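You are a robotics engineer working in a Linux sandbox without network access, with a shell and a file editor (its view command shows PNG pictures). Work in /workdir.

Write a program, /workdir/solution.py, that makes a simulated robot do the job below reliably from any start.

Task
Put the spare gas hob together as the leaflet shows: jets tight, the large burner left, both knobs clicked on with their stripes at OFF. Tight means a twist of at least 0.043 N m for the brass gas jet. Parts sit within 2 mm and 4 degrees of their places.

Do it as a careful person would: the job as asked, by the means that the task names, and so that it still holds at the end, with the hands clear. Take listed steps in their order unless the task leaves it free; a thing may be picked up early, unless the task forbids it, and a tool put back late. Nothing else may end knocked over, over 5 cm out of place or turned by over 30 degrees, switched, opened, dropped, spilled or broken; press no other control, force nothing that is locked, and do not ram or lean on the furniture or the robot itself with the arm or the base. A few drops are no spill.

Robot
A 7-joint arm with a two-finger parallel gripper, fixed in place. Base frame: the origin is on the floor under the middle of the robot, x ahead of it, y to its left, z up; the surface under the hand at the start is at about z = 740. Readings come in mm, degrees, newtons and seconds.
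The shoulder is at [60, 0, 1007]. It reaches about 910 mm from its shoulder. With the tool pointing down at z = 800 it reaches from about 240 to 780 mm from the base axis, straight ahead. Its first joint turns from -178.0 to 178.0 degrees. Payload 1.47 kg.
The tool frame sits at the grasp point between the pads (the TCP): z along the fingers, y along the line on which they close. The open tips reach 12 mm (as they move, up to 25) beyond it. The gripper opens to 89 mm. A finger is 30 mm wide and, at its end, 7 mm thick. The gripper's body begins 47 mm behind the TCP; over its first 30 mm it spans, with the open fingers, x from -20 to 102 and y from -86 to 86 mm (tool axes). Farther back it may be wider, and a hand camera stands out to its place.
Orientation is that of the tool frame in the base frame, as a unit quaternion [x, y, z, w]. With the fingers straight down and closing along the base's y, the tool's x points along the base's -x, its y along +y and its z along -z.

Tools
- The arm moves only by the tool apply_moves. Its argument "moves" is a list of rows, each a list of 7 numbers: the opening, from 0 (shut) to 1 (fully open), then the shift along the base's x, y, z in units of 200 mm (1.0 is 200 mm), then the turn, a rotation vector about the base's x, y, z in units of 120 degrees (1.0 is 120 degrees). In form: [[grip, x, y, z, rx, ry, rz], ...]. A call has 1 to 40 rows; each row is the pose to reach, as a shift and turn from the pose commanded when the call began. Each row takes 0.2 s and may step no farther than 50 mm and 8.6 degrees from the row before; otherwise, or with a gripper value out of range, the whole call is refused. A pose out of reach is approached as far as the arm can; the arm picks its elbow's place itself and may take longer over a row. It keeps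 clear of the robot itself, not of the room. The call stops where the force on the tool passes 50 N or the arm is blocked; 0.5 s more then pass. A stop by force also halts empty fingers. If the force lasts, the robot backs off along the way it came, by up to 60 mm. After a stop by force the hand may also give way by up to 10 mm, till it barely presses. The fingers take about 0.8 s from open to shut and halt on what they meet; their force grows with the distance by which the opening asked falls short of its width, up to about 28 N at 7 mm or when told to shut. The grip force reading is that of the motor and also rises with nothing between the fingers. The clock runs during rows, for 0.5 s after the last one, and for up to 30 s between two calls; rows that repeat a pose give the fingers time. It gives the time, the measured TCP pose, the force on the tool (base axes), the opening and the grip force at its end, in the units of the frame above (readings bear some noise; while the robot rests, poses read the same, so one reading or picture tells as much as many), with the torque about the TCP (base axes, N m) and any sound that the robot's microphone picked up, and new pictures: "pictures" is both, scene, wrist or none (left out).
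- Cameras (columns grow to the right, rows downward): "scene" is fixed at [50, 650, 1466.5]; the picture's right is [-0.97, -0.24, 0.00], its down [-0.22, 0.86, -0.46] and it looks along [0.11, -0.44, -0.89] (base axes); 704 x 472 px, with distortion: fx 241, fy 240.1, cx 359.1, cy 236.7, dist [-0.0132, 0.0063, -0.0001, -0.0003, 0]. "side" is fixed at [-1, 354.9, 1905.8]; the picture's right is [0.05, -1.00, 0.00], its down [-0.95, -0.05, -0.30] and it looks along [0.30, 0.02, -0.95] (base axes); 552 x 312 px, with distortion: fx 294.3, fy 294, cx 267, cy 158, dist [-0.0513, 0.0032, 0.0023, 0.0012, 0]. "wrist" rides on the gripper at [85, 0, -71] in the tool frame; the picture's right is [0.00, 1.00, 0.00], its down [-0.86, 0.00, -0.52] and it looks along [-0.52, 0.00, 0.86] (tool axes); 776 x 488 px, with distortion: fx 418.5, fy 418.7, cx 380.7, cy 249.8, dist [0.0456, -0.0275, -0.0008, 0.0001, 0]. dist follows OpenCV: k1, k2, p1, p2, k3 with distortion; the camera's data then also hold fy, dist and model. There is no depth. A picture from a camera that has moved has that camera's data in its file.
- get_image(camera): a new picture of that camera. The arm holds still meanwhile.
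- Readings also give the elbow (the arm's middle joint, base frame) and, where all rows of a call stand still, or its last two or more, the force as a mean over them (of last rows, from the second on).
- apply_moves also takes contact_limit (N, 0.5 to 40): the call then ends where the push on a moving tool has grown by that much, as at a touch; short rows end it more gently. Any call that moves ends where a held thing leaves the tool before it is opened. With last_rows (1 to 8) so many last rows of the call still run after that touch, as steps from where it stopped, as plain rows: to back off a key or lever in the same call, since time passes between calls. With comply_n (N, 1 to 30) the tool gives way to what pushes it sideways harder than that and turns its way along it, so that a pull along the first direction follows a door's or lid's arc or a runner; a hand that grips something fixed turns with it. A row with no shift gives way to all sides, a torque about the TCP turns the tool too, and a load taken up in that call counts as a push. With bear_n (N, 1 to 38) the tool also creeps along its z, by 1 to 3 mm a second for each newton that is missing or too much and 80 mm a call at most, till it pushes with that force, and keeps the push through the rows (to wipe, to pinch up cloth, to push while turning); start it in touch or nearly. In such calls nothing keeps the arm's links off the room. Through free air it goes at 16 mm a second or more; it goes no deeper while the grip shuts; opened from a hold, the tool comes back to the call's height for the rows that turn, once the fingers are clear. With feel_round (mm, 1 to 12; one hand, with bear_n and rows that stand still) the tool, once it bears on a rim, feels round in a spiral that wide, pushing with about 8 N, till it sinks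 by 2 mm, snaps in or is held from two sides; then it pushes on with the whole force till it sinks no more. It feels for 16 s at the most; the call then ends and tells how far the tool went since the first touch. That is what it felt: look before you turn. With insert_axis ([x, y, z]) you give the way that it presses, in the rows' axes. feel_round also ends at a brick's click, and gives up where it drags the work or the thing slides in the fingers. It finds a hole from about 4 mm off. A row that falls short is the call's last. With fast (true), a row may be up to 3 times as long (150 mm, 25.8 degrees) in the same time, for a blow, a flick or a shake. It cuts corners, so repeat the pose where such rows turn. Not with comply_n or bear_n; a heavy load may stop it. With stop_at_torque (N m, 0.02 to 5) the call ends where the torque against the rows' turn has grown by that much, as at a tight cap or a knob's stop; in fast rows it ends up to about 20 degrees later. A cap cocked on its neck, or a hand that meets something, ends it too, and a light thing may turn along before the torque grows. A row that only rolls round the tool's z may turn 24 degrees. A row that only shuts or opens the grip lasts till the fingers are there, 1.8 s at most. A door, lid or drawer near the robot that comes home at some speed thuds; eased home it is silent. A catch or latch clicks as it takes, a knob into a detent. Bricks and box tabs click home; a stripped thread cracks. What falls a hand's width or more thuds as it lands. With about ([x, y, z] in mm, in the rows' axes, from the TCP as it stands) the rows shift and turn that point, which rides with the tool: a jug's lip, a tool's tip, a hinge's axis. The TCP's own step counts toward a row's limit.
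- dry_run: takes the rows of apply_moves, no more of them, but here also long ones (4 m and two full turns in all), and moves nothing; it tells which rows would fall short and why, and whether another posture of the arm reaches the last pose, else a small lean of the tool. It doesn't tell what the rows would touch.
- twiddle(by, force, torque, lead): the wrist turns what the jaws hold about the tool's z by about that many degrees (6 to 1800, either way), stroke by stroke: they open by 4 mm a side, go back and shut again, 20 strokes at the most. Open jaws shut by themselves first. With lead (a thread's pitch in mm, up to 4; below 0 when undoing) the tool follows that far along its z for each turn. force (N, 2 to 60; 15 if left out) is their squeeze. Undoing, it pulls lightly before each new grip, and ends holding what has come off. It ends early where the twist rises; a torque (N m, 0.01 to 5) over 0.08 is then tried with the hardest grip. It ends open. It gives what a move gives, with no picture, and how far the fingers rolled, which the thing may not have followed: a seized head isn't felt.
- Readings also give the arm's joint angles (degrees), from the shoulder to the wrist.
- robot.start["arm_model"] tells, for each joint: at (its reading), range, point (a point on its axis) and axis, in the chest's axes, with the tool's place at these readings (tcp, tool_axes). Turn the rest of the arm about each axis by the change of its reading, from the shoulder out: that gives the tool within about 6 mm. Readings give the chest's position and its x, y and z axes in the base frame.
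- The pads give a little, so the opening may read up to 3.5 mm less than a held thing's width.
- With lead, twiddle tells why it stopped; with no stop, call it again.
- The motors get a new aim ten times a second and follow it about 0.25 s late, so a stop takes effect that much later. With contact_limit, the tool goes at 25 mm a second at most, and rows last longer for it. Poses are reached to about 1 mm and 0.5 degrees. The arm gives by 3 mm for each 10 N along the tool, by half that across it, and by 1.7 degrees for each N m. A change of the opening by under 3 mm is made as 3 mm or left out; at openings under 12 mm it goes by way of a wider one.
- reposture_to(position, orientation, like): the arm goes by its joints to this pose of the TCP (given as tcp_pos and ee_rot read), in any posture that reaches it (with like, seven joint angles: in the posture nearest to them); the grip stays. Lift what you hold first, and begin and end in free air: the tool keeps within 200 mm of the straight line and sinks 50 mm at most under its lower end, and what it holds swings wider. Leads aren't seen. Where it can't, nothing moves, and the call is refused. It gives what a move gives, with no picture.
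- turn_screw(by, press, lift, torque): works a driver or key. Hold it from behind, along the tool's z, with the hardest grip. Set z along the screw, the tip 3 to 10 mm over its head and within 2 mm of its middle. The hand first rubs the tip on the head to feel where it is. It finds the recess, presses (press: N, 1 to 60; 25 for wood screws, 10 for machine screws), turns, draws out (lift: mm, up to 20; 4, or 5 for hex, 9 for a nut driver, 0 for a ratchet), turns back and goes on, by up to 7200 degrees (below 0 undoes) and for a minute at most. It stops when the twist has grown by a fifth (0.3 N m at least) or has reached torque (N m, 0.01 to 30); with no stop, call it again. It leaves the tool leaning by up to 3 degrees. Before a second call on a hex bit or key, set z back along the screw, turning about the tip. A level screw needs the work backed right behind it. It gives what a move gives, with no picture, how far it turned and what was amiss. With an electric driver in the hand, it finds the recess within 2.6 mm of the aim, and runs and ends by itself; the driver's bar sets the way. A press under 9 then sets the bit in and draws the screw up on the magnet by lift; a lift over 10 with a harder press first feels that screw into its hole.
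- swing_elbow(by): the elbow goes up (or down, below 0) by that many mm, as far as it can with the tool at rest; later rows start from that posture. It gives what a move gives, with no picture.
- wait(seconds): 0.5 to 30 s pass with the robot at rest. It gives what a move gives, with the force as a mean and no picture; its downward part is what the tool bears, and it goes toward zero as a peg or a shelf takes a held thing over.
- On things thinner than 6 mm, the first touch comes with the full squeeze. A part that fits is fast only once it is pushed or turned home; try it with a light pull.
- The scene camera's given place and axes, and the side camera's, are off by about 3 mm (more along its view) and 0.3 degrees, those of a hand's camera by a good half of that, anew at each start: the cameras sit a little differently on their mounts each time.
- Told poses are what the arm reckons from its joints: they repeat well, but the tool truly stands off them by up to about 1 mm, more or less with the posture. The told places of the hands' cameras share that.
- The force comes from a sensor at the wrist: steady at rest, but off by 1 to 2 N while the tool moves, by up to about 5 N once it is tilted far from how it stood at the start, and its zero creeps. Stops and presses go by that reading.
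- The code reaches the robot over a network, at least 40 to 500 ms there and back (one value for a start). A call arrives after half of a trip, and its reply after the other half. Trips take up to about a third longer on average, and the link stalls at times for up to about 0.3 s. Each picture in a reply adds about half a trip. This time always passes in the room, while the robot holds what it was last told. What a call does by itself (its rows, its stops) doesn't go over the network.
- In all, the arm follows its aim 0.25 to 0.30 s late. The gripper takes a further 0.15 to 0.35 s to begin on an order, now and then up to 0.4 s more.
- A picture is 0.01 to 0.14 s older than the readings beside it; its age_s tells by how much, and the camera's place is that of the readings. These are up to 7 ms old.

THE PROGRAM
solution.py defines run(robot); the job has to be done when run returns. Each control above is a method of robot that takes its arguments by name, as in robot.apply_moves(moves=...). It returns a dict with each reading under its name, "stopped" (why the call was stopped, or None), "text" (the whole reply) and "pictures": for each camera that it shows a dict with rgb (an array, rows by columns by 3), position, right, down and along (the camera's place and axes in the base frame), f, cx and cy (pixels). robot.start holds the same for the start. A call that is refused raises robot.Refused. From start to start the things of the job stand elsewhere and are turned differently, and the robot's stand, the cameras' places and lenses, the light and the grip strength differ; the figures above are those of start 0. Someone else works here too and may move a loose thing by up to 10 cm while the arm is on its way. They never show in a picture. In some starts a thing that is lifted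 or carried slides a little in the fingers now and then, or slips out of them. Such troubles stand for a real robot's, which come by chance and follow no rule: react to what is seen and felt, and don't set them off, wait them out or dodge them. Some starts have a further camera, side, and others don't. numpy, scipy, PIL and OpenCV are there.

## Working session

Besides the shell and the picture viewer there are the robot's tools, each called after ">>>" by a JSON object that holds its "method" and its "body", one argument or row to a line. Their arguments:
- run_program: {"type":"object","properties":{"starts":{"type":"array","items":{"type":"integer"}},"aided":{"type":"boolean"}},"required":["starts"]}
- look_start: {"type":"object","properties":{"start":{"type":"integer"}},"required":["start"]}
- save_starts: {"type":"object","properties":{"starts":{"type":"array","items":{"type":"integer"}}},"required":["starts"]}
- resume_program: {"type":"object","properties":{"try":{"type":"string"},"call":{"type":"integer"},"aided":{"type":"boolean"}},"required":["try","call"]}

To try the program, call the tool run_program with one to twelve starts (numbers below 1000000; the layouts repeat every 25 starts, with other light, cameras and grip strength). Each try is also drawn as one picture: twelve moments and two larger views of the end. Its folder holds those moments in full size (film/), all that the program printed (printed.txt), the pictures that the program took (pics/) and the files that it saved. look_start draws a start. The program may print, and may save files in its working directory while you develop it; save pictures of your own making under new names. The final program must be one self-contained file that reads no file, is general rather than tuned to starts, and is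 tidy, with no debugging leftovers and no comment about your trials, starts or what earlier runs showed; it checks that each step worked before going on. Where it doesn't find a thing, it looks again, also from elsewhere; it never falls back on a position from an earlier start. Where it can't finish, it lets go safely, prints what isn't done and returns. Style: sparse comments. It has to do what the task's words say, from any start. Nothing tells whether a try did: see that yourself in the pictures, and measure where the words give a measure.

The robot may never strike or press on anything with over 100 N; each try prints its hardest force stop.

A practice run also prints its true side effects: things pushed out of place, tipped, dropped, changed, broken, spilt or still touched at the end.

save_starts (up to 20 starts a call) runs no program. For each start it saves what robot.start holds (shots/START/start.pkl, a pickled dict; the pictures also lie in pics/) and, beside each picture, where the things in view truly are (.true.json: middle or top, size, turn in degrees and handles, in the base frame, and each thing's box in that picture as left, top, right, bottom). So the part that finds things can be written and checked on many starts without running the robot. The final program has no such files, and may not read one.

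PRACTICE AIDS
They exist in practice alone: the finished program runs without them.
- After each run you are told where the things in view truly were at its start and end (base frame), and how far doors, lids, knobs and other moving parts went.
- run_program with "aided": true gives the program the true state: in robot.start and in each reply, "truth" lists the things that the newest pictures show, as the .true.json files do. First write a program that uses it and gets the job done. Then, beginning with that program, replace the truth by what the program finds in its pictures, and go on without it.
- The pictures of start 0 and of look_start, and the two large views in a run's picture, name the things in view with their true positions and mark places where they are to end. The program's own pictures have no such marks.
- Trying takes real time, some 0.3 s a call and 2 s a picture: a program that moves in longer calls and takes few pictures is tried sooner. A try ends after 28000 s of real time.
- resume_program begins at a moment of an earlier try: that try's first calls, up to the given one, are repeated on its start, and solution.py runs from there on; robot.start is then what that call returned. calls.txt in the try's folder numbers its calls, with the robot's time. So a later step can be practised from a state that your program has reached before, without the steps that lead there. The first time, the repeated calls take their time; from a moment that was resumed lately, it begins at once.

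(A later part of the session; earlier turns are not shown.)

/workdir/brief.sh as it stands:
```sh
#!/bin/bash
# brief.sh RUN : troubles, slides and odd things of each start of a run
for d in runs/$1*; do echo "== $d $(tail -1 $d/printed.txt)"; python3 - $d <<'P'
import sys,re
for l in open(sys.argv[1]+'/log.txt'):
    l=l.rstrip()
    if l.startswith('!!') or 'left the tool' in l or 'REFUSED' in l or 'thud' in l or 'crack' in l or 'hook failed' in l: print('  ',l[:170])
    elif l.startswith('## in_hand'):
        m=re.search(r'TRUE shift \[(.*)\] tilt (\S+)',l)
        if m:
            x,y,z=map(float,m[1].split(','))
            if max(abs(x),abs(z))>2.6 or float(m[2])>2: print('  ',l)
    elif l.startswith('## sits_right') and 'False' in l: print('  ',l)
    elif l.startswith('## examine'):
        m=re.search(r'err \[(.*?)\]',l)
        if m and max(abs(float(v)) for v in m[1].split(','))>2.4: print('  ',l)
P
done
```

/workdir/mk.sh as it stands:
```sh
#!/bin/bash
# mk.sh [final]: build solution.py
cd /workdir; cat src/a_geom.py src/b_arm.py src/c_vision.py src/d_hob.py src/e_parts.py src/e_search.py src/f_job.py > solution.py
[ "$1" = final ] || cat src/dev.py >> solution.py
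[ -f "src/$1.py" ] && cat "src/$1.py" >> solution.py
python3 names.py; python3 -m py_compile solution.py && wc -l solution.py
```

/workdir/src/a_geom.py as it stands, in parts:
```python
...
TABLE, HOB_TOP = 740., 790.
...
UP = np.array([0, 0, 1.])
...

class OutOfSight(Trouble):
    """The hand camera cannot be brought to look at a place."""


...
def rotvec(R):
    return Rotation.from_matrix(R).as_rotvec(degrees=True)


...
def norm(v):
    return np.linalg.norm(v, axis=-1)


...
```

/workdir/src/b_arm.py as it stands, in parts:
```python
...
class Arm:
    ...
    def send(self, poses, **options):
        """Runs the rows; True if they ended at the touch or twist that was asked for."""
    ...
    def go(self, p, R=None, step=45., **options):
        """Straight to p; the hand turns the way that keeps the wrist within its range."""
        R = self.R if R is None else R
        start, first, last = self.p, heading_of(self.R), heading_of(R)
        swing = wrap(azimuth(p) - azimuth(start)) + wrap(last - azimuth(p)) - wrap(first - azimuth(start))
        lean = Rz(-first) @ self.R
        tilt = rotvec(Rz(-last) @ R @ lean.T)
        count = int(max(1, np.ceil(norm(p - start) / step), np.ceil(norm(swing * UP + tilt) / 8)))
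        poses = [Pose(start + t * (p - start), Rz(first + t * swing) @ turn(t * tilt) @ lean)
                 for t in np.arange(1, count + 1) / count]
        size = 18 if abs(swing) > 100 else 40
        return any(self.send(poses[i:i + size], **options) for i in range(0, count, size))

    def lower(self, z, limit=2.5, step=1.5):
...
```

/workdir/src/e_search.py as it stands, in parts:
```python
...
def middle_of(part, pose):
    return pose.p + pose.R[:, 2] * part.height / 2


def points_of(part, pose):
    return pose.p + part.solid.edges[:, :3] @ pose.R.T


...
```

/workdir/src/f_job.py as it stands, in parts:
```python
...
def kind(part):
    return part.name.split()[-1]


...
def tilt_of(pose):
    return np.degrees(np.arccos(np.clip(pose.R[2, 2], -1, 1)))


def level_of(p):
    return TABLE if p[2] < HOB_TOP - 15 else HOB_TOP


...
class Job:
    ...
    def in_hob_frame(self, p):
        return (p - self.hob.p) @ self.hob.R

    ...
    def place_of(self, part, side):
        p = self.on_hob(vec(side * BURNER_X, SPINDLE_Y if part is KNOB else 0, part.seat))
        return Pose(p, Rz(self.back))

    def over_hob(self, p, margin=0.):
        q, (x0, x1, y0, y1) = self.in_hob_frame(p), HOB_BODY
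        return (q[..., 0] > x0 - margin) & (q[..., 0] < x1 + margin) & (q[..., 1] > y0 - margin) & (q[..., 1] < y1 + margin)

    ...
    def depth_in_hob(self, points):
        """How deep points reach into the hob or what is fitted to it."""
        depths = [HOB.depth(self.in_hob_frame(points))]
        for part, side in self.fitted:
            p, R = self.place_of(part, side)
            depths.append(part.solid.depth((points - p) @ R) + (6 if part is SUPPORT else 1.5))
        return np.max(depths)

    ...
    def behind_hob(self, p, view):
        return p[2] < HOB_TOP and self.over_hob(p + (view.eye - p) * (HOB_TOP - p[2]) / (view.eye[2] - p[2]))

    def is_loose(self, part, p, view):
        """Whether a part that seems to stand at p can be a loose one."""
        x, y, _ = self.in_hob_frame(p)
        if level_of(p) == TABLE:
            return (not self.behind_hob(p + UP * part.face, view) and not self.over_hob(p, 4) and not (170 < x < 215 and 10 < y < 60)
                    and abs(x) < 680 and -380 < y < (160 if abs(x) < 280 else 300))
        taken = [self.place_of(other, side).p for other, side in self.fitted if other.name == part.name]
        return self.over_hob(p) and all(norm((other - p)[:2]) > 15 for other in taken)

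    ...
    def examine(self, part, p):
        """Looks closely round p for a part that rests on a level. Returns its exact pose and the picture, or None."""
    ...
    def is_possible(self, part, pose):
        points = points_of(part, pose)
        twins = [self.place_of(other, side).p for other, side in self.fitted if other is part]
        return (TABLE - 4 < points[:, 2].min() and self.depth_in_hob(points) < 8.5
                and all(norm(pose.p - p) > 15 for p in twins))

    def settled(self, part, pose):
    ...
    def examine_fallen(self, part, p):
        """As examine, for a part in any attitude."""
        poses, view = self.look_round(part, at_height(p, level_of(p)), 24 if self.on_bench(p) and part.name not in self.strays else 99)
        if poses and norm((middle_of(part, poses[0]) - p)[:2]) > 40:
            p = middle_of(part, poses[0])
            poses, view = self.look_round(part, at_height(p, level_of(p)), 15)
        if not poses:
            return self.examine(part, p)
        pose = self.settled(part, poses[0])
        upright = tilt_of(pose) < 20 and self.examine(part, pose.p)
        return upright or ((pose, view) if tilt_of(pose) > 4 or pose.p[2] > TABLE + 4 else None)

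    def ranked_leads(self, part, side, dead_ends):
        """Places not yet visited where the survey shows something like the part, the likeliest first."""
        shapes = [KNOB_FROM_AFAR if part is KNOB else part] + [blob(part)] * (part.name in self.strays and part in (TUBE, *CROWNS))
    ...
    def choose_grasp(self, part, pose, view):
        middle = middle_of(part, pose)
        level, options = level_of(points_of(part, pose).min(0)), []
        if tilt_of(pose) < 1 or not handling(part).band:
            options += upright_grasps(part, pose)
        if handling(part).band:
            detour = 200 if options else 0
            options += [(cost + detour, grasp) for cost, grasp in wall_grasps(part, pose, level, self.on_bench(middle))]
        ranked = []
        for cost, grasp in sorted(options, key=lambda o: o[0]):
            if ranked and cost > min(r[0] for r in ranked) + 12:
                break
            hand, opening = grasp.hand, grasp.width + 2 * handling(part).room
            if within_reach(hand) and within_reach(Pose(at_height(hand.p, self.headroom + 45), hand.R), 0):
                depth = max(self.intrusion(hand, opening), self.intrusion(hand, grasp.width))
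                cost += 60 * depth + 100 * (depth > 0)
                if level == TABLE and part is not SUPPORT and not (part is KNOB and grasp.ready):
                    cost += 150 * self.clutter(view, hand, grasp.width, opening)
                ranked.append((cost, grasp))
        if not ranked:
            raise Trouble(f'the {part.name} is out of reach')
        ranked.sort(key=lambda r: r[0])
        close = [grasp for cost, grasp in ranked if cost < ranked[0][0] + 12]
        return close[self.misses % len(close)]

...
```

```bash
cd /workdir && python3 - <<'E'
def sub(f,a,b):
    s=open(f).read(); assert s.count(a)>=1,(f,a); open(f,'w').write(s.replace(a,b))
J='src/f_job.py'
sub('src/a_geom.py','''class OutOfSight(Trouble):
    """The hand camera cannot be brought to look at a place."""''','''class OutOfReach(Trouble):
    """The hand cannot be brought to a place."""''')
sub(J,'OutOfSight','OutOfReach')
sub('src/b_arm.py','''        return any(self.send(poses[i:i + size], **options) for i in range(0, count, size))
''','''        for i in range(0, count, size):
            if i and (norm(poses[i].p - self.p) > 49 or norm(rotvec(poses[i].R @ self.R.T)) > 8.55):
                raise OutOfReach('the arm cannot follow the way')
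            if self.send(poses[i:i + size], **options):
                return True
        return False
''')
sub(J,'''    def is_loose(self, part, p, view):
        """Whether a part that seems to stand at p can be a loose one."""
        x, y, _ = self.in_hob_frame(p)
        if level_of(p) == TABLE:
            return (not self.behind_hob(p + UP * part.face, view) and not self.over_hob(p, 4) and not (170 < x < 215 and 10 < y < 60)
                    and abs(x) < 680 and -380 < y < (160 if abs(x) < 280 else 300))
''','''    def on_table(self, p):
        """Whether p lies over the table, clear of the leaflet and the hob's gas inlet."""
        x, y, _ = self.in_hob_frame(p)
        return abs(x) < 680 and -380 < y < (160 if abs(x) < 280 else 300) and not (170 < x < 215 and 10 < y < 60)

    def is_loose(self, part, p, view):
        """Whether a part that seems to stand at p can be a loose one."""
        if level_of(p) == TABLE:
            return self.on_table(p) and not self.over_hob(p, 4) and not self.behind_hob(p + UP * part.face, view)
''')
sub(J,'''        points = points_of(part, pose)
        twins = [self.place_of(other, side).p for other, side in self.fitted if other is part]
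        return (TABLE - 4 < points[:, 2].min() and self.depth_in_hob(points) < 8.5
                and all(norm(pose.p - p) > 15 for p in twins))
''','''        points, middle = points_of(part, pose), middle_of(part, pose)
        twins = [middle_of(other, self.place_of(other, side)) for other, side in self.fitted if kind(other) == kind(part)]
        borne = self.over_hob(points).any() or (points[:, 2].min() < TABLE + 20 and self.on_table(middle))
        return (borne and points[:, 2].min() > TABLE - 4 and self.depth_in_hob(points) < 8.5
                and all(norm(middle - twin) > 11 for twin in twins))
''')
sub(J,'''        upright = tilt_of(pose) < 20 and self.examine(part, pose.p)
        return upright or ((pose, view) if tilt_of(pose) > 4 or pose.p[2] > TABLE + 4 else None)
''','''        upright = tilt_of(pose) < 20 and self.examine(part, pose.p)
        if upright and (tilt_of(pose) < 8 or norm(middle_of(part, upright[0]) - middle_of(part, pose)) < 3.5):
            return upright
        return (pose, view) if tilt_of(pose) > 4 or pose.p[2] > TABLE + 4 else None
''')
sub(J,'''                cost += 60 * depth + 100 * (depth > 0)
''','''                if depth > 12:
                    continue
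                cost += 60 * depth + 100 * (depth > 0)
''')
E
./mk.sh; grep -h "choose_grasp" runs/02[457]*/log.txt | grep -oE "intr [0-9]+" | sort | uniq -c
```

```text
1697 solution.py
    299 intr 0
      3 intr 1
      1 intr 4
      1 intr 51
      1 intr 62
```

>>> {"method": "run_program", "body": {
  "starts": [14,32,34,51,53,59,60,63,77,79,80,83],
  "aided": true
}}

```text
start 14: the program ran to its end; ended at 1200 s after 666 calls; force stops 0; side effects: none; picture: runs/028_start14/film.png
truly, at the start (base frame, mm): spare gas hob middle [492.0, 434.0, 770.0], turned -47.0 degrees; mixing tube middle [305.0, 377.0, 753.0], turned -13.0 degrees; steel drip ring middle [493.0, 116.0, 747.0], turned -157.0 degrees; large burner crown middle [726.0, 92.0, 749.0], turned 32.0 degrees; large burner cap middle [696.0, -33.0, 748.0], turned -105.0 degrees; iron pan support middle [753.0, 274.0, 768.0], turned 127.0 degrees; mixing tube middle [239.0, 370.0, 753.0], turned -176.0 degrees; steel drip ring middle [160.0, 533.0, 747.0], turned -23.0 degrees; small burner crown middle [49.0, 782.0, 749.0], turned 175.0 degrees; small burner cap middle [132.0, 679.0, 748.0], turned 47.0 degrees; iron pan support middle [295.0, 664.0, 768.0], turned -34.0 degrees; brass gas jet middle [397.0, 303.0, 747.0], turned 44.0 degrees; black gas knob middle [366.0, 261.0, 753.0], turned -21.0 degrees; brass gas jet middle [268.0, 306.0, 747.0], turned 7.0 degrees; black gas knob middle [247.0, 445.0, 753.0], turned -60.0 degrees
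truly, at the end (base frame, mm): spare gas hob middle [492.0, 433.0, 770.0], turned -47.0 degrees; mixing tube middle [566.0, 397.0, 803.0], turned -45.0 degrees; steel drip ring middle [566.0, 395.0, 797.0], turned -135.0 degrees; large burner crown middle [448.0, 527.0, 817.0], turned 77.0 degrees; large burner cap middle [448.0, 528.0, 828.0], turned -49.0 degrees; iron pan support middle [567.0, 397.0, 818.0], turned 133.0 degrees; mixing tube middle [448.0, 527.0, 803.0], turned -171.0 degrees; steel drip ring middle [448.0, 527.0, 797.0], turned -49.0 degrees; small burner crown middle [566.0, 397.0, 817.0], turned 122.0 degrees; small burner cap middle [566.0, 397.0, 828.0], turned 1.0 degrees; iron pan support middle [447.0, 526.0, 818.0], turned -47.0 degrees; black gas knob middle [480.0, 317.0, 805.0], turned -47.0 degrees; black gas knob middle [360.0, 447.0, 805.0], turned -47.0 degrees; gas hob leaflet middle [599.0, 741.0, 873.0], turned -40.0 degrees
the mixing tube has slid in the fingers; trying again
stopped in row 2: the held thing left the tool; the commanded pose is now the measured one; trying again
the drip ring is no longer where it was; trying again
stopped in row 1: the held thing left the tool; the commanded pose is now the measured one; trying again
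the knob has slid in the fingers; trying again
calls 666 pictures 159 time 1199.9

start 32: the program ran to its end; ended at 1108 s after 527 calls; force stops 0; side effects: none; picture: runs/028_start32/film.png
truly, at the start (base frame, mm): spare gas hob middle [665.0, -50.0, 770.0], turned -92.0 degrees; mixing tube middle [441.0, -138.0, 753.0], turned 46.0 degrees; steel drip ring middle [450.0, -341.0, 747.0], turned 91.0 degrees; large burner crown middle [429.0, -537.0, 749.0], turned 88.0 degrees; large burner cap middle [659.0, -510.0, 748.0], turned -54.0 degrees; iron pan support middle [636.0, -345.0, 768.0], turned -97.0 degrees; mixing tube middle [430.0, -254.0, 753.0], turned 2.0 degrees; steel drip ring middle [482.0, 267.0, 747.0], turned -92.0 degrees; small burner crown middle [531.0, 468.0, 749.0], turned -64.0 degrees; small burner cap middle [453.0, 513.0, 748.0], turned 125.0 degrees; iron pan support middle [694.0, 273.0, 768.0], turned 2.0 degrees; brass gas jet middle [496.0, -137.0, 747.0], turned -27.0 degrees; black gas knob middle [492.0, -242.0, 753.0], turned 112.0 degrees; brass gas jet middle [493.0, 7.0, 747.0], turned -78.0 degrees; black gas knob middle [486.0, 88.0, 753.0], turned -134.0 degrees
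truly, at the end (base frame, mm): spare gas hob middle [665.0, -50.0, 770.0], turned -92.0 degrees; mixing tube middle [698.0, 48.0, 803.0], turned 72.0 degrees; steel drip ring middle [694.0, -129.0, 797.0], turned 143.0 degrees; large burner crown middle [699.0, 48.0, 817.0], turned 84.0 degrees; large burner cap middle [698.0, 48.0, 828.0], turned -9.0 degrees; iron pan support middle [693.0, -128.0, 818.0], turned -92.0 degrees; mixing tube middle [693.0, -129.0, 803.0], turned -6.0 degrees; steel drip ring middle [698.0, 47.0, 797.0], turned -120.0 degrees; small burner crown middle [693.0, -129.0, 817.0], turned -119.0 degrees; small burner cap middle [692.0, -129.0, 828.0], turned 76.0 degrees; iron pan support middle [697.0, 48.0, 818.0], turned -2.0 degrees; black gas knob middle [575.0, -125.0, 805.0], turned -91.0 degrees; black gas knob middle [579.0, 51.0, 805.0], turned -92.0 degrees; gas hob leaflet middle [946.0, -50.0, 873.0], turned -94.0 degrees
the drip ring is no longer where it was; trying again
the knob does not find its seat; trying again
calls 527 pictures 119 time 1107.8

start 34: the program ran to its end; ended at 1141 s after 641 calls; force stops 0; side effects: none; picture: runs/028_start34/film.png
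truly, at the start (base frame, mm): spare gas hob middle [649.0, 87.0, 770.0], turned -95.0 degrees; mixing tube middle [413.0, -43.0, 753.0], turned -109.0 degrees; steel drip ring middle [473.0, -236.0, 747.0], turned -88.0 degrees; large burner crown middle [589.0, -294.0, 749.0], turned -23.0 degrees; large burner cap middle [471.0, -365.0, 748.0], turned 27.0 degrees; iron pan support middle [738.0, -309.0, 768.0], turned 98.0 degrees; mixing tube middle [438.0, 74.0, 753.0], turned 118.0 degrees; steel drip ring middle [514.0, 401.0, 747.0], turned -15.0 degrees; small burner crown middle [525.0, 587.0, 749.0], turned 151.0 degrees; small burner cap middle [438.0, 564.0, 748.0], turned 85.0 degrees; iron pan support middle [710.0, 428.0, 768.0], turned -65.0 degrees; brass gas jet middle [419.0, 13.0, 747.0], turned -37.0 degrees; black gas knob middle [443.0, -129.0, 753.0], turned -100.0 degrees; brass gas jet middle [487.0, 141.0, 747.0], turned 159.0 degrees; black gas knob middle [455.0, 198.0, 753.0], turned 174.0 degrees
truly, at the end (base frame, mm): spare gas hob middle [649.0, 87.0, 770.0], turned -95.0 degrees; mixing tube middle [673.0, 8.0, 803.0], turned -87.0 degrees; steel drip ring middle [675.0, 8.0, 797.0], turned -57.0 degrees; large burner crown middle [688.0, 183.0, 817.0], turned 32.0 degrees; large burner cap middle [688.0, 183.0, 828.0], turned 90.0 degrees; iron pan support middle [672.0, 7.0, 818.0], turned 85.0 degrees; mixing tube middle [688.0, 184.0, 803.0], turned 120.0 degrees; steel drip ring middle [688.0, 184.0, 797.0], turned -34.0 degrees; small burner crown middle [673.0, 8.0, 817.0], turned 103.0 degrees; small burner cap middle [673.0, 8.0, 828.0], turned 54.0 degrees; iron pan support middle [687.0, 184.0, 818.0], turned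 -95.0 degrees; black gas knob middle [555.0, 17.0, 805.0], turned -94.0 degrees; black gas knob middle [569.0, 193.0, 805.0], turned -94.0 degrees; gas hob leaflet middle [937.0, 136.0, 873.0], turned -93.0 degrees
the jet has slid in the fingers; trying again
the drip ring has slid in the fingers; trying again
stopped in row 6: the held thing left the tool; the commanded pose is now the measured one; trying again
calls 641 pictures 143 time 1141.0

start 51: the program ran to its end; ended at 1210 s after 658 calls; force stops 0; side effects: none; picture: runs/028_start51/film.png
truly, at the start (base frame, mm): spare gas hob middle [424.0, 423.0, 770.0], turned -45.0 degrees; mixing tube middle [257.0, 330.0, 753.0], turned -179.0 degrees; steel drip ring middle [566.0, 147.0, 747.0], turned -39.0 degrees; large burner crown middle [670.0, -52.0, 749.0], turned -146.0 degrees; large burner cap middle [589.0, -1.0, 748.0], turned -32.0 degrees; iron pan support middle [752.0, 221.0, 768.0], turned -32.0 degrees; mixing tube middle [13.0, 651.0, 753.0], turned -105.0 degrees; steel drip ring middle [95.0, 584.0, 747.0], turned -45.0 degrees; small burner crown middle [-58.0, 665.0, 749.0], turned -144.0 degrees; small burner cap middle [25.0, 486.0, 748.0], turned -44.0 degrees; iron pan support middle [207.0, 728.0, 768.0], turned 13.0 degrees; brass gas jet middle [308.0, 304.0, 747.0], turned 24.0 degrees; black gas knob middle [370.0, 196.0, 753.0], turned 120.0 degrees; brass gas jet middle [432.0, 195.0, 747.0], turned -134.0 degrees; black gas knob middle [139.0, 406.0, 753.0], turned 143.0 degrees
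truly, at the end (base frame, mm): spare gas hob middle [424.0, 423.0, 770.0], turned -45.0 degrees; mixing tube middle [500.0, 389.0, 803.0], turned 170.0 degrees; steel drip ring middle [501.0, 389.0, 797.0], turned -13.0 degrees; large burner crown middle [375.0, 513.0, 817.0], turned -82.0 degrees; large burner cap middle [375.0, 513.0, 828.0], turned 72.0 degrees; iron pan support middle [374.0, 514.0, 818.0], turned 45.0 degrees; mixing tube middle [375.0, 514.0, 803.0], turned -140.0 degrees; steel drip ring middle [375.0, 514.0, 797.0], turned -74.0 degrees; small burner crown middle [500.0, 389.0, 817.0], turned 157.0 degrees; small burner cap middle [500.0, 389.0, 828.0], turned -51.0 degrees; iron pan support middle [500.0, 390.0, 818.0], turned -45.0 degrees; black gas knob middle [417.0, 306.0, 805.0], turned -45.0 degrees; black gas knob middle [292.0, 430.0, 805.0], turned -45.0 degrees; gas hob leaflet middle [644.0, 639.0, 873.0], turned -47.0 degrees
stopped in row 7: the held thing left the tool; the commanded pose is now the measured one; trying again
the pan support is no longer where it was; trying again
calls 658 pictures 149 time 1209.9

start 53: the program ran to its end; ended at 914 s after 524 calls; force stops 0; side effects: none; picture: runs/028_start53/film.png
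truly, at the start (base frame, mm): spare gas hob middle [723.0, 84.0, 770.0], turned -86.0 degrees; mixing tube middle [443.0, -69.0, 753.0], turned -12.0 degrees; steel drip ring middle [491.0, -257.0, 747.0], turned 131.0 degrees; large burner crown middle [781.0, -407.0, 749.0], turned -142.0 degrees; large burner cap middle [560.0, -486.0, 748.0], turned -79.0 degrees; iron pan support middle [685.0, -225.0, 768.0], turned -98.0 degrees; mixing tube middle [552.0, 120.0, 753.0], turned 37.0 degrees; steel drip ring middle [552.0, 391.0, 747.0], turned -80.0 degrees; small burner crown middle [591.0, 524.0, 749.0], turned 53.0 degrees; small burner cap middle [503.0, 547.0, 748.0], turned 23.0 degrees; iron pan support middle [736.0, 446.0, 768.0], turned 80.0 degrees; brass gas jet middle [501.0, -41.0, 747.0], turned 94.0 degrees; black gas knob middle [538.0, -95.0, 753.0], turned -77.0 degrees; brass gas jet middle [508.0, 49.0, 747.0], turned -141.0 degrees; black gas knob middle [504.0, 227.0, 753.0], turned -4.0 degrees
truly, at the end (base frame, mm): spare gas hob middle [723.0, 84.0, 770.0], turned -86.0 degrees; mixing tube middle [759.0, 10.0, 803.0], turned 74.0 degrees; steel drip ring middle [758.0, 10.0, 797.0], turned 162.0 degrees; large burner crown middle [747.0, 185.0, 817.0], turned -97.0 degrees; large burner cap middle [747.0, 186.0, 828.0], turned -40.0 degrees; iron pan support middle [758.0, 9.0, 818.0], turned -86.0 degrees; mixing tube middle [747.0, 186.0, 803.0], turned 41.0 degrees; steel drip ring middle [746.0, 186.0, 797.0], turned -132.0 degrees; small burner crown middle [759.0, 10.0, 817.0], turned 10.0 degrees; small burner cap middle [759.0, 10.0, 828.0], turned -12.0 degrees; iron pan support middle [746.0, 185.0, 818.0],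 turned 4.0 degrees; black gas knob middle [641.0, 2.0, 805.0], turned -86.0 degrees; black gas knob middle [629.0, 177.0, 805.0], turned -86.0 degrees; gas hob leaflet middle [1010.0, 53.0, 873.0], turned -92.0 degrees
the large cap has slid in the fingers; trying again
the knob has slid in the fingers; trying again
calls 524 pictures 128 time 913.7

start 59: the program ran to its end; ended at 997 s after 556 calls; force stops 0; side effects: none; picture: runs/028_start59/film.png
truly, at the start (base frame, mm): spare gas hob middle [649.0, 87.0, 770.0], turned -95.0 degrees; mixing tube middle [413.0, -43.0, 753.0], turned -109.0 degrees; steel drip ring middle [473.0, -236.0, 747.0], turned -88.0 degrees; large burner crown middle [589.0, -294.0, 749.0], turned -23.0 degrees; large burner cap middle [471.0, -365.0, 748.0], turned 27.0 degrees; iron pan support middle [738.0, -308.0, 768.0], turned 98.0 degrees; mixing tube middle [438.0, 74.0, 753.0], turned 118.0 degrees; steel drip ring middle [513.0, 402.0, 747.0], turned -15.0 degrees; small burner crown middle [525.0, 587.0, 749.0], turned 151.0 degrees; small burner cap middle [438.0, 564.0, 748.0], turned 85.0 degrees; iron pan support middle [709.0, 429.0, 768.0], turned -65.0 degrees; brass gas jet middle [419.0, 13.0, 747.0], turned -37.0 degrees; black gas knob middle [443.0, -128.0, 753.0], turned -100.0 degrees; brass gas jet middle [487.0, 141.0, 747.0], turned 159.0 degrees; black gas knob middle [455.0, 198.0, 753.0], turned 174.0 degrees
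truly, at the end (base frame, mm): spare gas hob middle [649.0, 87.0, 770.0], turned -94.0 degrees; mixing tube middle [674.0, 8.0, 803.0], turned -101.0 degrees; steel drip ring middle [673.0, 8.0, 797.0], turned -57.0 degrees; large burner crown middle [687.0, 184.0, 817.0], turned 23.0 degrees; large burner cap middle [687.0, 184.0, 828.0], turned 85.0 degrees; iron pan support middle [672.0, 8.0, 818.0], turned 85.0 degrees; mixing tube middle [687.0, 184.0, 803.0], turned 121.0 degrees; steel drip ring middle [687.0, 183.0, 797.0], turned -39.0 degrees; small burner crown middle [673.0, 9.0, 817.0], turned 101.0 degrees; small burner cap middle [673.0, 9.0, 828.0], turned 41.0 degrees; iron pan support middle [686.0, 184.0, 818.0], turned -94.0 degrees; black gas knob middle [555.0, 17.0, 805.0], turned -96.0 degrees; black gas knob middle [569.0, 193.0, 805.0], turned -94.0 degrees; gas hob leaflet middle [937.0, 136.0, 873.0], turned -93.0 degrees
the fingers did not get the jet; trying again
stopped in row 4: the held thing left the tool; the commanded pose is now the measured one; trying again
calls 556 pictures 132 time 996.9

start 60: the program ran to its end; ended at 882 s after 494 calls; force stops 0; side effects: none; picture: runs/028_start60/film.png
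truly, at the start (base frame, mm): spare gas hob middle [479.0, -387.0, 770.0], turned -135.0 degrees; mixing tube middle [258.0, -543.0, 753.0], turned -123.0 degrees; steel drip ring middle [143.0, -453.0, 747.0], turned 111.0 degrees; large burner crown middle [179.0, -781.0, 749.0], turned 135.0 degrees; large burner cap middle [15.0, -619.0, 748.0], turned 61.0 degrees; iron pan support middle [312.0, -696.0, 768.0], turned -32.0 degrees; mixing tube middle [705.0, -254.0, 753.0], turned -5.0 degrees; steel drip ring middle [552.0, -58.0, 747.0], turned -135.0 degrees; small burner crown middle [637.0, 13.0, 749.0], turned -168.0 degrees; small burner cap middle [696.0, 125.0, 748.0], turned 150.0 degrees; iron pan support middle [792.0, -118.0, 768.0], turned -17.0 degrees; brass gas jet middle [225.0, -279.0, 747.0], turned 1.0 degrees; black gas knob middle [266.0, -359.0, 753.0], turned -158.0 degrees; brass gas jet middle [315.0, -295.0, 747.0], turned -63.0 degrees; black gas knob middle [343.0, -230.0, 753.0], turned 41.0 degrees
truly, at the end (base frame, mm): spare gas hob middle [479.0, -387.0, 770.0], turned -135.0 degrees; mixing tube middle [570.0, -339.0, 803.0], turned -79.0 degrees; steel drip ring middle [445.0, -463.0, 797.0], turned 141.0 degrees; large burner crown middle [569.0, -340.0, 817.0], turned -174.0 degrees; large burner cap middle [570.0, -339.0, 828.0], turned 121.0 degrees; iron pan support middle [444.0, -463.0, 818.0], turned -45.0 degrees; mixing tube middle [445.0, -463.0, 803.0], turned -35.0 degrees; steel drip ring middle [571.0, -339.0, 797.0], turned -163.0 degrees; small burner crown middle [444.0, -463.0, 817.0], turned 144.0 degrees; small burner cap middle [444.0, -463.0, 828.0], turned 104.0 degrees; iron pan support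 middle [570.0, -340.0, 818.0], turned -45.0 degrees; black gas knob middle [362.0, -379.0, 805.0], turned -136.0 degrees; black gas knob middle [487.0, -255.0, 805.0], turned -135.0 degrees; gas hob leaflet middle [696.0, -581.0, 873.0], turned -139.0 degrees
the small crown has slid in the fingers; trying again
calls 494 pictures 111 time 881.4

start 63: the program ran to its end; ended at 1227 s after 677 calls; force stops 0; side effects: none; picture: runs/028_start63/film.png
truly, at the start (base frame, mm): spare gas hob middle [652.0, 7.0, 770.0], turned -90.0 degrees; mixing tube middle [476.0, 76.0, 753.0], turned 67.0 degrees; steel drip ring middle [525.0, -283.0, 747.0], turned 113.0 degrees; large burner crown middle [722.0, -491.0, 749.0], turned 73.0 degrees; large burner cap middle [509.0, -418.0, 748.0], turned -29.0 degrees; iron pan support middle [724.0, -311.0, 768.0], turned -177.0 degrees; mixing tube middle [497.0, -27.0, 753.0], turned -49.0 degrees; steel drip ring middle [452.0, 310.0, 747.0], turned 161.0 degrees; small burner crown middle [688.0, 256.0, 749.0], turned -90.0 degrees; small burner cap middle [566.0, 282.0, 748.0], turned 171.0 degrees; iron pan support middle [797.0, 427.0, 768.0], turned 29.0 degrees; brass gas jet middle [426.0, 121.0, 747.0], turned 172.0 degrees; black gas knob middle [490.0, -97.0, 753.0], turned 12.0 degrees; brass gas jet middle [491.0, 189.0, 747.0], turned -176.0 degrees; black gas knob middle [423.0, 196.0, 753.0], turned -125.0 degrees
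truly, at the end (base frame, mm): spare gas hob middle [652.0, 7.0, 770.0], turned -90.0 degrees; mixing tube middle [682.0, -70.0, 803.0], turned 97.0 degrees; steel drip ring middle [682.0, -70.0, 797.0], turned 137.0 degrees; large burner crown middle [683.0, 107.0, 817.0], turned 119.0 degrees; large burner cap middle [684.0, 106.0, 828.0], turned 24.0 degrees; iron pan support middle [681.0, -70.0, 818.0], turned 180.0 degrees; mixing tube middle [683.0, 106.0, 803.0], turned -36.0 degrees; steel drip ring middle [683.0, 105.0, 797.0], turned 133.0 degrees; small burner crown middle [681.0, -70.0, 817.0], turned -118.0 degrees; small burner cap middle [682.0, -70.0, 828.0], turned 139.0 degrees; iron pan support middle [683.0, 107.0, 818.0], turned 0.0 degrees; brass gas jet middle [682.0, -70.0, 799.0], turned 74.0 degrees; black gas knob middle [564.0, -70.0, 805.0], turned -90.0 degrees; brass gas jet middle [682.0, 106.0, 799.0], turned -136.0 degrees; black gas knob middle [564.0, 106.0, 805.0], turned -90.0 degrees; gas hob leaflet middle [952.0, 95.0, 873.0], turned -90.0 degrees
the jet is no longer where it was; trying again
stopped in row 1: the held thing left the tool; the commanded pose is now the measured one; trying again
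the small cap has slid in the fingers; trying again
calls 677 pictures 147 time 1226.5

start 77: the program ran to its end; ended at 1071 s after 488 calls; force stops 0; side effects: none; picture: runs/028_start77/film.png
truly, at the start (base frame, mm): spare gas hob middle [526.0, 422.0, 770.0], turned -45.0 degrees; mixing tube middle [317.0, 298.0, 753.0], turned 3.0 degrees; steel drip ring middle [622.0, 79.0, 747.0], turned 6.0 degrees; large burner crown middle [746.0, -1.0, 749.0], turned 103.0 degrees; large burner cap middle [674.0, -62.0, 748.0], turned -133.0 degrees; iron pan support middle [834.0, 186.0, 768.0], turned -80.0 degrees; mixing tube middle [367.0, 352.0, 753.0], turned 38.0 degrees; steel drip ring middle [188.0, 488.0, 747.0], turned 50.0 degrees; small burner crown middle [153.0, 602.0, 749.0], turned -82.0 degrees; small burner cap middle [152.0, 795.0, 748.0], turned -29.0 degrees; iron pan support middle [321.0, 630.0, 768.0], turned -39.0 degrees; brass gas jet middle [417.0, 248.0, 747.0], turned -10.0 degrees; black gas knob middle [453.0, 197.0, 753.0], turned 117.0 degrees; brass gas jet middle [397.0, 323.0, 747.0], turned 11.0 degrees; black gas knob middle [291.0, 419.0, 753.0], turned -25.0 degrees
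truly, at the end (base frame, mm): spare gas hob middle [526.0, 422.0, 770.0], turned -45.0 degrees; mixing tube middle [602.0, 389.0, 803.0], turned 4.0 degrees; steel drip ring middle [602.0, 388.0, 797.0], turned 34.0 degrees; large burner crown middle [478.0, 513.0, 817.0], turned 154.0 degrees; large burner cap middle [478.0, 513.0, 828.0], turned -121.0 degrees; iron pan support middle [602.0, 388.0, 818.0], turned -45.0 degrees; steel drip ring middle [477.0, 514.0, 797.0], turned 28.0 degrees; small burner crown middle [602.0, 389.0, 817.0], turned -128.0 degrees; small burner cap middle [603.0, 389.0, 828.0], turned -76.0 degrees; iron pan support middle [477.0, 512.0, 818.0], turned -45.0 degrees; black gas knob middle [519.0, 305.0, 805.0], turned -45.0 degrees; black gas knob middle [394.0, 429.0, 805.0], turned -45.0 degrees; gas hob leaflet middle [680.0, 662.0, 873.0], turned -48.0 degrees
the small cap has slid in the fingers; trying again
calls 488 pictures 110 time 1069.8

start 79: the program ran to its end; ended at 1123 s after 550 calls; force stops 0; side effects: none; picture: runs/028_start79/film.png
truly, at the start (base frame, mm): spare gas hob middle [449.0, 476.0, 770.0], turned -45.0 degrees; mixing tube middle [439.0, 242.0, 753.0], turned -6.0 degrees; steel drip ring middle [555.0, 162.0, 747.0], turned -40.0 degrees; large burner crown middle [723.0, 45.0, 749.0], turned -127.0 degrees; large burner cap middle [612.0, 56.0, 748.0], turned -39.0 degrees; iron pan support middle [693.0, 269.0, 768.0], turned 117.0 degrees; mixing tube middle [256.0, 447.0, 753.0], turned 45.0 degrees; steel drip ring middle [177.0, 655.0, 747.0], turned -31.0 degrees; small burner crown middle [-56.0, 711.0, 749.0], turned -87.0 degrees; small burner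 cap middle [91.0, 774.0, 748.0], turned -173.0 degrees; iron pan support middle [260.0, 820.0, 768.0], turned -39.0 degrees; brass gas jet middle [308.0, 335.0, 747.0], turned -144.0 degrees; black gas knob middle [402.0, 197.0, 753.0], turned 137.0 degrees; brass gas jet middle [316.0, 392.0, 747.0], turned -161.0 degrees; black gas knob middle [197.0, 469.0, 753.0], turned 95.0 degrees
truly, at the end (base frame, mm): spare gas hob middle [449.0, 476.0, 770.0], turned -45.0 degrees; mixing tube middle [525.0, 444.0, 803.0], turned -5.0 degrees; steel drip ring middle [526.0, 443.0, 797.0], turned -14.0 degrees; large burner crown middle [401.0, 568.0, 817.0], turned -76.0 degrees; large burner cap middle [400.0, 568.0, 828.0], turned 13.0 degrees; iron pan support middle [525.0, 444.0, 818.0], turned 135.0 degrees; mixing tube middle [400.0, 567.0, 803.0], turned 39.0 degrees; steel drip ring middle [401.0, 567.0, 797.0], turned -53.0 degrees; small burner crown middle [525.0, 444.0, 817.0], turned -143.0 degrees; small burner cap middle [526.0, 443.0, 828.0], turned 149.0 degrees; iron pan support middle [399.0, 567.0, 818.0], turned -45.0 degrees; brass gas jet middle [525.0, 443.0, 799.0], turned 146.0 degrees; black gas knob middle [442.0, 359.0, 805.0], turned -45.0 degrees; black gas knob middle [317.0, 483.0, 805.0], turned -45.0 degrees; gas hob leaflet middle [657.0, 662.0, 873.0], turned -47.0 degrees
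the large crown has slid in the fingers; trying again
stopped in row 4: the held thing left the tool; the commanded pose is now the measured one; trying again
calls 550 pictures 125 time 1122.3

start 80: the program ran to its end; ended at 1059 s after 503 calls; force stops 0; side effects: none; picture: runs/028_start80/film.png
truly, at the start (base frame, mm): spare gas hob middle [536.0, 422.0, 770.0], turned -43.0 degrees; mixing tube middle [423.0, 285.0, 753.0], turned -63.0 degrees; steel drip ring middle [591.0, 72.0, 747.0], turned 124.0 degrees; large burner crown middle [707.0, -45.0, 749.0], turned 173.0 degrees; large burner cap middle [722.0, 152.0, 748.0], turned 124.0 degrees; iron pan support middle [816.0, 266.0, 768.0], turned -51.0 degrees; mixing tube middle [467.0, 123.0, 753.0], turned 74.0 degrees; steel drip ring middle [169.0, 502.0, 747.0], turned 129.0 degrees; small burner crown middle [217.0, 748.0, 749.0], turned -169.0 degrees; small burner cap middle [177.0, 678.0, 748.0], turned 45.0 degrees; iron pan support middle [324.0, 642.0, 768.0], turned -45.0 degrees; brass gas jet middle [355.0, 258.0, 747.0], turned -143.0 degrees; black gas knob middle [530.0, 168.0, 753.0], turned 104.0 degrees; brass gas jet middle [415.0, 160.0, 747.0], turned -156.0 degrees; black gas knob middle [272.0, 403.0, 753.0], turned -144.0 degrees
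truly, at the end (base frame, mm): spare gas hob middle [536.0, 422.0, 770.0], turned -43.0 degrees; mixing tube middle [485.0, 512.0, 803.0], turned -48.0 degrees; steel drip ring middle [612.0, 391.0, 797.0], turned 152.0 degrees; large burner crown middle [484.0, 512.0, 817.0], turned -145.0 degrees; large burner cap middle [485.0, 512.0, 828.0], turned 161.0 degrees; iron pan support middle [613.0, 391.0, 818.0], turned -43.0 degrees; mixing tube middle [612.0, 391.0, 803.0], turned 63.0 degrees; steel drip ring middle [486.0, 512.0, 797.0], turned 103.0 degrees; small burner crown middle [613.0, 391.0, 817.0], turned 148.0 degrees; small burner cap middle [614.0, 391.0, 828.0], turned 0.0 degrees; iron pan support middle [484.0, 511.0, 818.0], turned -43.0 degrees; black gas knob middle [532.0, 305.0, 805.0], turned -43.0 degrees; black gas knob middle [403.0, 426.0, 805.0], turned -43.0 degrees; gas hob leaflet middle [668.0, 678.0, 873.0], turned -48.0 degrees
the large crown is no longer where it was; trying again
calls 503 pictures 113 time 1057.9

start 83: the program ran to its end; ended at 987 s after 532 calls; force stops 0; side effects: none; picture: runs/028_start83/film.png
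truly, at the start (base frame, mm): spare gas hob middle [449.0, 419.0, 770.0], turned -47.0 degrees; mixing tube middle [361.0, 255.0, 753.0], turned 17.0 degrees; steel drip ring middle [584.0, 139.0, 747.0], turned -60.0 degrees; large burner crown middle [731.0, 65.0, 749.0], turned 53.0 degrees; large burner cap middle [611.0, -35.0, 748.0], turned 117.0 degrees; iron pan support middle [799.0, 280.0, 768.0], turned -178.0 degrees; mixing tube middle [262.0, 273.0, 753.0], turned 167.0 degrees; steel drip ring middle [136.0, 507.0, 747.0], turned -40.0 degrees; small burner crown middle [47.0, 619.0, 749.0], turned 95.0 degrees; small burner cap middle [94.0, 782.0, 748.0], turned 17.0 degrees; iron pan support middle [247.0, 699.0, 768.0], turned 180.0 degrees; brass gas jet middle [374.0, 195.0, 747.0], turned 94.0 degrees; black gas knob middle [414.0, 163.0, 753.0], turned -73.0 degrees; brass gas jet middle [407.0, 230.0, 747.0], turned -35.0 degrees; black gas knob middle [191.0, 423.0, 753.0], turned -140.0 degrees
truly, at the end (base frame, mm): spare gas hob middle [449.0, 419.0, 770.0], turned -47.0 degrees; mixing tube middle [523.0, 382.0, 803.0], turned 19.0 degrees; steel drip ring middle [523.0, 383.0, 797.0], turned -35.0 degrees; large burner crown middle [404.0, 511.0, 817.0], turned 120.0 degrees; large burner cap middle [404.0, 511.0, 828.0], turned 163.0 degrees; iron pan support middle [524.0, 382.0, 818.0], turned -137.0 degrees; mixing tube middle [403.0, 511.0, 803.0], turned -175.0 degrees; steel drip ring middle [404.0, 511.0, 797.0], turned -64.0 degrees; small burner crown middle [524.0, 382.0, 817.0], turned 69.0 degrees; small burner cap middle [524.0, 382.0, 828.0], turned -31.0 degrees; iron pan support middle [404.0, 511.0, 818.0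], turned 133.0 degrees; black gas knob middle [437.0, 302.0, 805.0], turned -47.0 degrees; brass gas jet middle [403.0, 511.0, 799.0], turned 160.0 degrees; black gas knob middle [317.0, 431.0, 805.0], turned -47.0 degrees; gas hob leaflet middle [640.0, 610.0, 873.0], turned -49.0 degrees
stopped in row 1: the held thing left the tool; the commanded pose is now the measured one; trying again
stopped in row 1: the held thing left the tool; the commanded pose is now the measured one; trying again
the small crown does not find its seat; trying again
calls 532 pictures 125 time 987.0
```

```bash
cd /workdir; mkdir -p bak2 && cp src/*.py bak2/; ls runs/028_start14 | grep -v pkl; ./brief.sh 028 | cut -c1-190
```

```text
calls.txt
film
film.png
log.txt
pics
printed.txt
solution.py
== runs/028_start14 calls 666 pictures 159 time 1199.9
   ## in_hand mixing tube shift 1.5 share 0.40 TRUE shift [-1.1, 0.6, 4.9] tilt 1
   !! advance the mixing tube has slid in the fingers
   281 travel.rise.go t 542.5 [479.2, 169.8, 867.4] F [0.1, 0.1, 0.2] Mz 0.0 w 0.0 q [17, 4, 5, 129, 0, 46, 8] stopped in row 2: the held thing left the tool
   !! advance stopped in row 2: the held thing left the tool; the commanded pose is now the measured one
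   !! advance the drip ring is no longer where it was
   482 travel.rise.go t 871.3 [717.2, 248.5, 885.0] F [0.2, 0.5, -0.3] Mz 0.0 w 0.0 q [20, 58, 2, 43, -2, 79, -15] stopped in row 1: the held thing left the tool
   !! advance stopped in row 1: the held thing left the tool; the commanded pose is now the measured one
   !! look_round the arm cannot follow the way
   !! look_round the arm cannot follow the way
   !! look_round the arm cannot follow the way
   ## in_hand knob shift 0.0 share 0.00 TRUE shift [-1.0, -0.1, 3.5] tilt 2
   !! advance the knob has slid in the fingers
== runs/028_start32 calls 527 pictures 119 time 1107.8
   !! advance the drip ring is no longer where it was
   !! advance the knob does not find its seat
== runs/028_start34 calls 641 pictures 143 time 1141.0
   !! advance the jet has slid in the fingers
   ## in_hand drip ring shift 0.1 share 0.31 TRUE shift [-1.0, 0.6, 7.2] tilt 2
   !! advance the drip ring has slid in the fingers
   ## in_hand drip ring shift 2.2 share 0.60 TRUE shift [-0.5, -0.0, 4.1] tilt 1
   426 carry.travel.go t 768.2 [523.2, 360.9, 885.9] F [-0.9, -0.7, 1.0] Mz -0.01 w 9.7 q [35, 27, 4, 95, -2, 58, 31] heard: thud stopped in row 6: the held thing left the t
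   !! advance stopped in row 6: the held thing left the tool; the commanded pose is now the measured one
   ## in_hand pan support shift 0.6 share 0.38 TRUE shift [-2.8, 0.2, 5.0] tilt 5
== runs/028_start51 calls 658 pictures 149 time 1209.9
   315 carry.travel.go t 608.7 [483.6, 252.2, 874.0] F [-0.3, 0.2, -0.2] Mz 0.02 w 0.0 q [37, 11, -7, 120, 2, 50, 1] heard: thud stopped in row 7: the held thing left the to
   !! advance stopped in row 7: the held thing left the tool; the commanded pose is now the measured one
   !! advance the pan support is no longer where it was
   !! look_round the arm cannot follow the way
== runs/028_start53 calls 524 pictures 128 time 913.7
   !! advance the large cap has slid in the fingers
   ## in_hand knob shift 0.0 share 0.00 TRUE shift [-0.9, 1.2, 3.6] tilt 0
   !! advance the knob has slid in the fingers
== runs/028_start59 calls 556 pictures 132 time 996.9
   !! advance the fingers did not get the jet
   394 carry.travel.go t 709.6 [503.2, 409.4, 886.4] F [-0.4, -0.2, 0.1] Mz -0.03 w 0.0 q [39, 30, 5, 90, -3, 60, 36] heard: thud stopped in row 4: the held thing left the t
   !! advance stopped in row 4: the held thing left the tool; the commanded pose is now the measured one
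== runs/028_start60 calls 494 pictures 111 time 881.4
   ## examine jet at [119.0, -283.0, -50.0] -> [116.6, -283.3, -43.0] tilt 90 err [0.6, -2.5, 0.0] true tilt 90 yaw 1.0 mine -180.0
   ## in_hand small crown shift 3.9 share 0.94 TRUE shift [-0.5, 0.5, 4.0] tilt 1
   !! advance the small crown has slid in the fingers
   ## in_hand pan support shift -1.0 share 0.62 TRUE shift [-0.4, 0.1, 2.8] tilt 3
== runs/028_start63 calls 677 pictures 147 time 1226.5
   !! advance the jet is no longer where it was
   206 carry.travel.go t 440.5 [486.5, 76.7, 861.2] F [-0.4, 0.1, 0.1] Mz 0.0 w 0.0 q [7, 2, 4, 134, 0, 44, 0] stopped in row 1: the held thing left the tool
   !! advance stopped in row 1: the held thing left the tool; the commanded pose is now the measured one
   ## in_hand small cap shift 3.8 share 0.72 TRUE shift [-0.1, 0.5, 4.6] tilt 0
   !! advance the small cap has slid in the fingers
== runs/028_start77 calls 488 pictures 110 time 1069.8
   !! advance the small cap has slid in the fingers
== runs/028_start79 calls 550 pictures 125 time 1122.3
   ## in_hand large crown shift 3.2 share 0.87 TRUE shift [-1.5, -1.2, 3.3] tilt 0
   !! advance the large crown has slid in the fingers
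   372 carry.travel.go t 763.4 [219.6, 677.3, 889.0] F [-0.3, 0.3, -1.0] Mz -0.01 w 9.9 q [70, 35, 8, 88, -8, 38, 7] heard: thud stopped in row 4: the held thing left the to
   !! advance stopped in row 4: the held thing left the tool; the commanded pose is now the measured one
== runs/028_start80 calls 503 pictures 113 time 1057.9
   !! examine the hand finds no place to look from
   !! advance the large crown is no longer where it was
== runs/028_start83 calls 532 pictures 125 time 987.0
   272 travel.rise.go t 544.7 [731.1, 64.5, 803.6] F [-0.6, 0.1, 0.0] Mz 0.01 w 0.0 q [12, 52, -10, 68, 9, 61, -4] stopped in row 1: the held thing left the tool
   !! advance stopped in row 1: the held thing left the tool; the commanded pose is now the measured one
   273 clear_hand.rise.go t 545.5 [730.4, 64.7, 833.0] F [-1.3, 0.3, -0.6] Mz 0.01 w 0.0 q [12, 49, -10, 67, 8, 64, -4] stopped in row 1: the held thing left the tool
   !! clear_hand stopped in row 1: the held thing left the tool; the commanded pose is now the measured one
   !! advance the small crown does not find its seat
```

```bash
cd /workdir && grep -B3 "cannot follow" runs/028_start14/log.txt runs/028_start51/log.txt | sed -E 's/^runs.028_start//; s/.log.txt//; s/Mz \S+ //' | cut -c1-330; echo; grep -B14 "does not find its seat" runs/028_start32/log.txt runs/028_start83/log.txt | grep -v sits_right | sed -E 's/^runs.028_start//; s/.log.txt//; s/ q \[[^]]*\]//; s/Mz \S+ //' | cut -c1-200
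```

```text
14-489 PIC examine_fallen.look_round.look_at
14-490 look_at.rise.go t 882.7 [682.6, 277.8, 942.9] F [-0.2, 0.7, 0.9] w 4.0 q [15, 50, 20, 49, -15, 83, -147] 
14-491 look_at.travel.go t 884.4 [693.9, 276.5, 942.0] F [0.2, 0.4, 0.2] w 4.0 q [20, 64, 14, 21, -9, 96, -116] out of reach, approached as far as the arm can: row 5 (row 5: the arm is stretched; short by 3.0 mm and 4.0 degrees)
14:!! look_round the arm cannot follow the way
--
14-509 PIC examine_fallen.look_round.look_at
14-510 look_at.rise.go t 921.1 [681.4, 278.4, 941.4] F [-0.1, 0.4, 0.1] w 3.3 q [22, 49, 5, 49, -4, 82, -151] 
14-511 look_at.travel.go t 923.6 [694.5, 276.3, 941.6] F [0.0, 0.7, 0.7] w 3.3 q [25, 64, -16, 22, 18, 96, -118] out of reach, approached as far as the arm can: row 6 (row 6: the arm is stretched; short by 5.0 mm and 8.0 degrees)
14:!! look_round the arm cannot follow the way
--
14-537 PIC examine_fallen.look_round.look_at
14-538 look_at.rise.go t 967.8 [682.7, 277.1, 941.7] F [-0.1, 0.6, 0.6] w 2.3 q [14, 51, 22, 47, -17, 84, -147] 
14-539 look_at.travel.go t 971.4 [696.5, 275.4, 941.3] F [-0.2, 0.5, 0.5] w 2.3 q [11, 72, 83, 21, -72, 104, -100] out of reach, approached as far as the arm can: row 6 (row 6: the arm is stretched; short by 4.0 mm and 4.0 degrees)
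14:!! look_round the arm cannot follow the way
--
51-495 PIC examine_fallen.look_round.look_at
51-496 look_at.rise.go t 927.1 [223.2, 661.1, 932.1] F [-0.1, 0.3, 0.1] w 2.1 q [81, 49, -10, 51, 8, 80, 149] 
51-497 look_at.travel.go t 930.8 [217.2, 674.3, 932.8] F [0.0, 0.1, -0.1] w 2.1 q [88, 70, -56, 19, 44, 100, 100] out of reach, approached as far as the arm can: row 7 (row 7: the arm is stretched; short by 5.0 mm and 8.0 degrees)
51:!! look_round the arm cannot follow the way

32-478 put_down.descend.go t 1009.6 [582.8, -36.7, 847.3] F [0.7, 0.5, 0.6] w 12.0 
32-479 put_down.lower.go t 1012.9 [583.2, -35.9, 832.8] F [0.5, 0.3, 0.9] w 12.0 stopped in row 12: TOUCH
32-480 put_down.let_go.grip t 1014.4 [583.2, -35.9, 832.8] F [0.8, 0.4, 0.9] w 20.8 
32-481 clear_hand.rise.go t 1015.5 [582.4, -36.8, 873.2] F [0.9, 0.4, 1.1] w 20.8 
32-482 clear_hand.rise.go t 1016.5 [583.2, -36.6, 887.8] F [0.9, 0.5, 0.9] w 20.8 
32-483 look_at.travel.go t 1019.0 [622.8, -51.6, 962.6] F [0.6, 0.5, 0.9] w 2.0 
32-484 swing_elbow t 1020.2 [622.8, -51.6, 962.6] F [0.7, 0.7, 0.9] w 2.0 out of reach, approached as far as the arm can: row 1
32-485 PIC watch_hob.look.look_at
32-## track_hob True 1 [695.0, -39.2, 790.0] -91.57 err [-1.3, 0.7] 0.43
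32:!! advance the knob does not find its seat
--
83-336 travel.rise.go t 670.1 [520.8, 382.5, 866.6] F [-0.7, -0.2, 0.2] w 40.8 
83-337 travel.rise.go t 671.8 [521.8, 382.6, 872.2] F [-0.8, -0.3, -0.1] w 40.4 
83-338 carry.travel.go t 673.3 [380.9, 370.2, 872.7] F [-0.5, -0.3, 0.5] w 40.4 
83-339 put_down.descend.go t 675.5 [380.7, 370.3, 834.5] F [-0.7, -0.3, 0.3] w 40.4 
83-340 put_down.lower.go t 679.5 [381.0, 370.3, 814.2] F [-0.5, -0.4, 0.7] w 40.4 stopped in row 17: TOUCH
83-341 put_down.let_go.grip t 680.8 [381.0, 370.3, 814.2] F [-0.7, -0.4, 0.6] w 49.6 
83-342 clear_hand.rise.go t 681.6 [380.4, 370.2, 854.4] F [-0.6, -0.2, 0.4] w 49.6 
83-343 clear_hand.rise.go t 682.5 [380.8, 370.0, 867.8] F [-0.6, -0.2, 0.5] w 49.6 
83-344 look_at.travel.go t 684.0 [420.4, 386.1, 963.5] F [-0.9, 0.3, 0.9] w 4.0 
83-345 PIC watch_hob.look.look_at
83-## track_hob True 3 [462.9, 446.4, 790.0] -47.02 err [-1.1, -1.8] -0.02
83:!! advance the small crown does not find its seat
```

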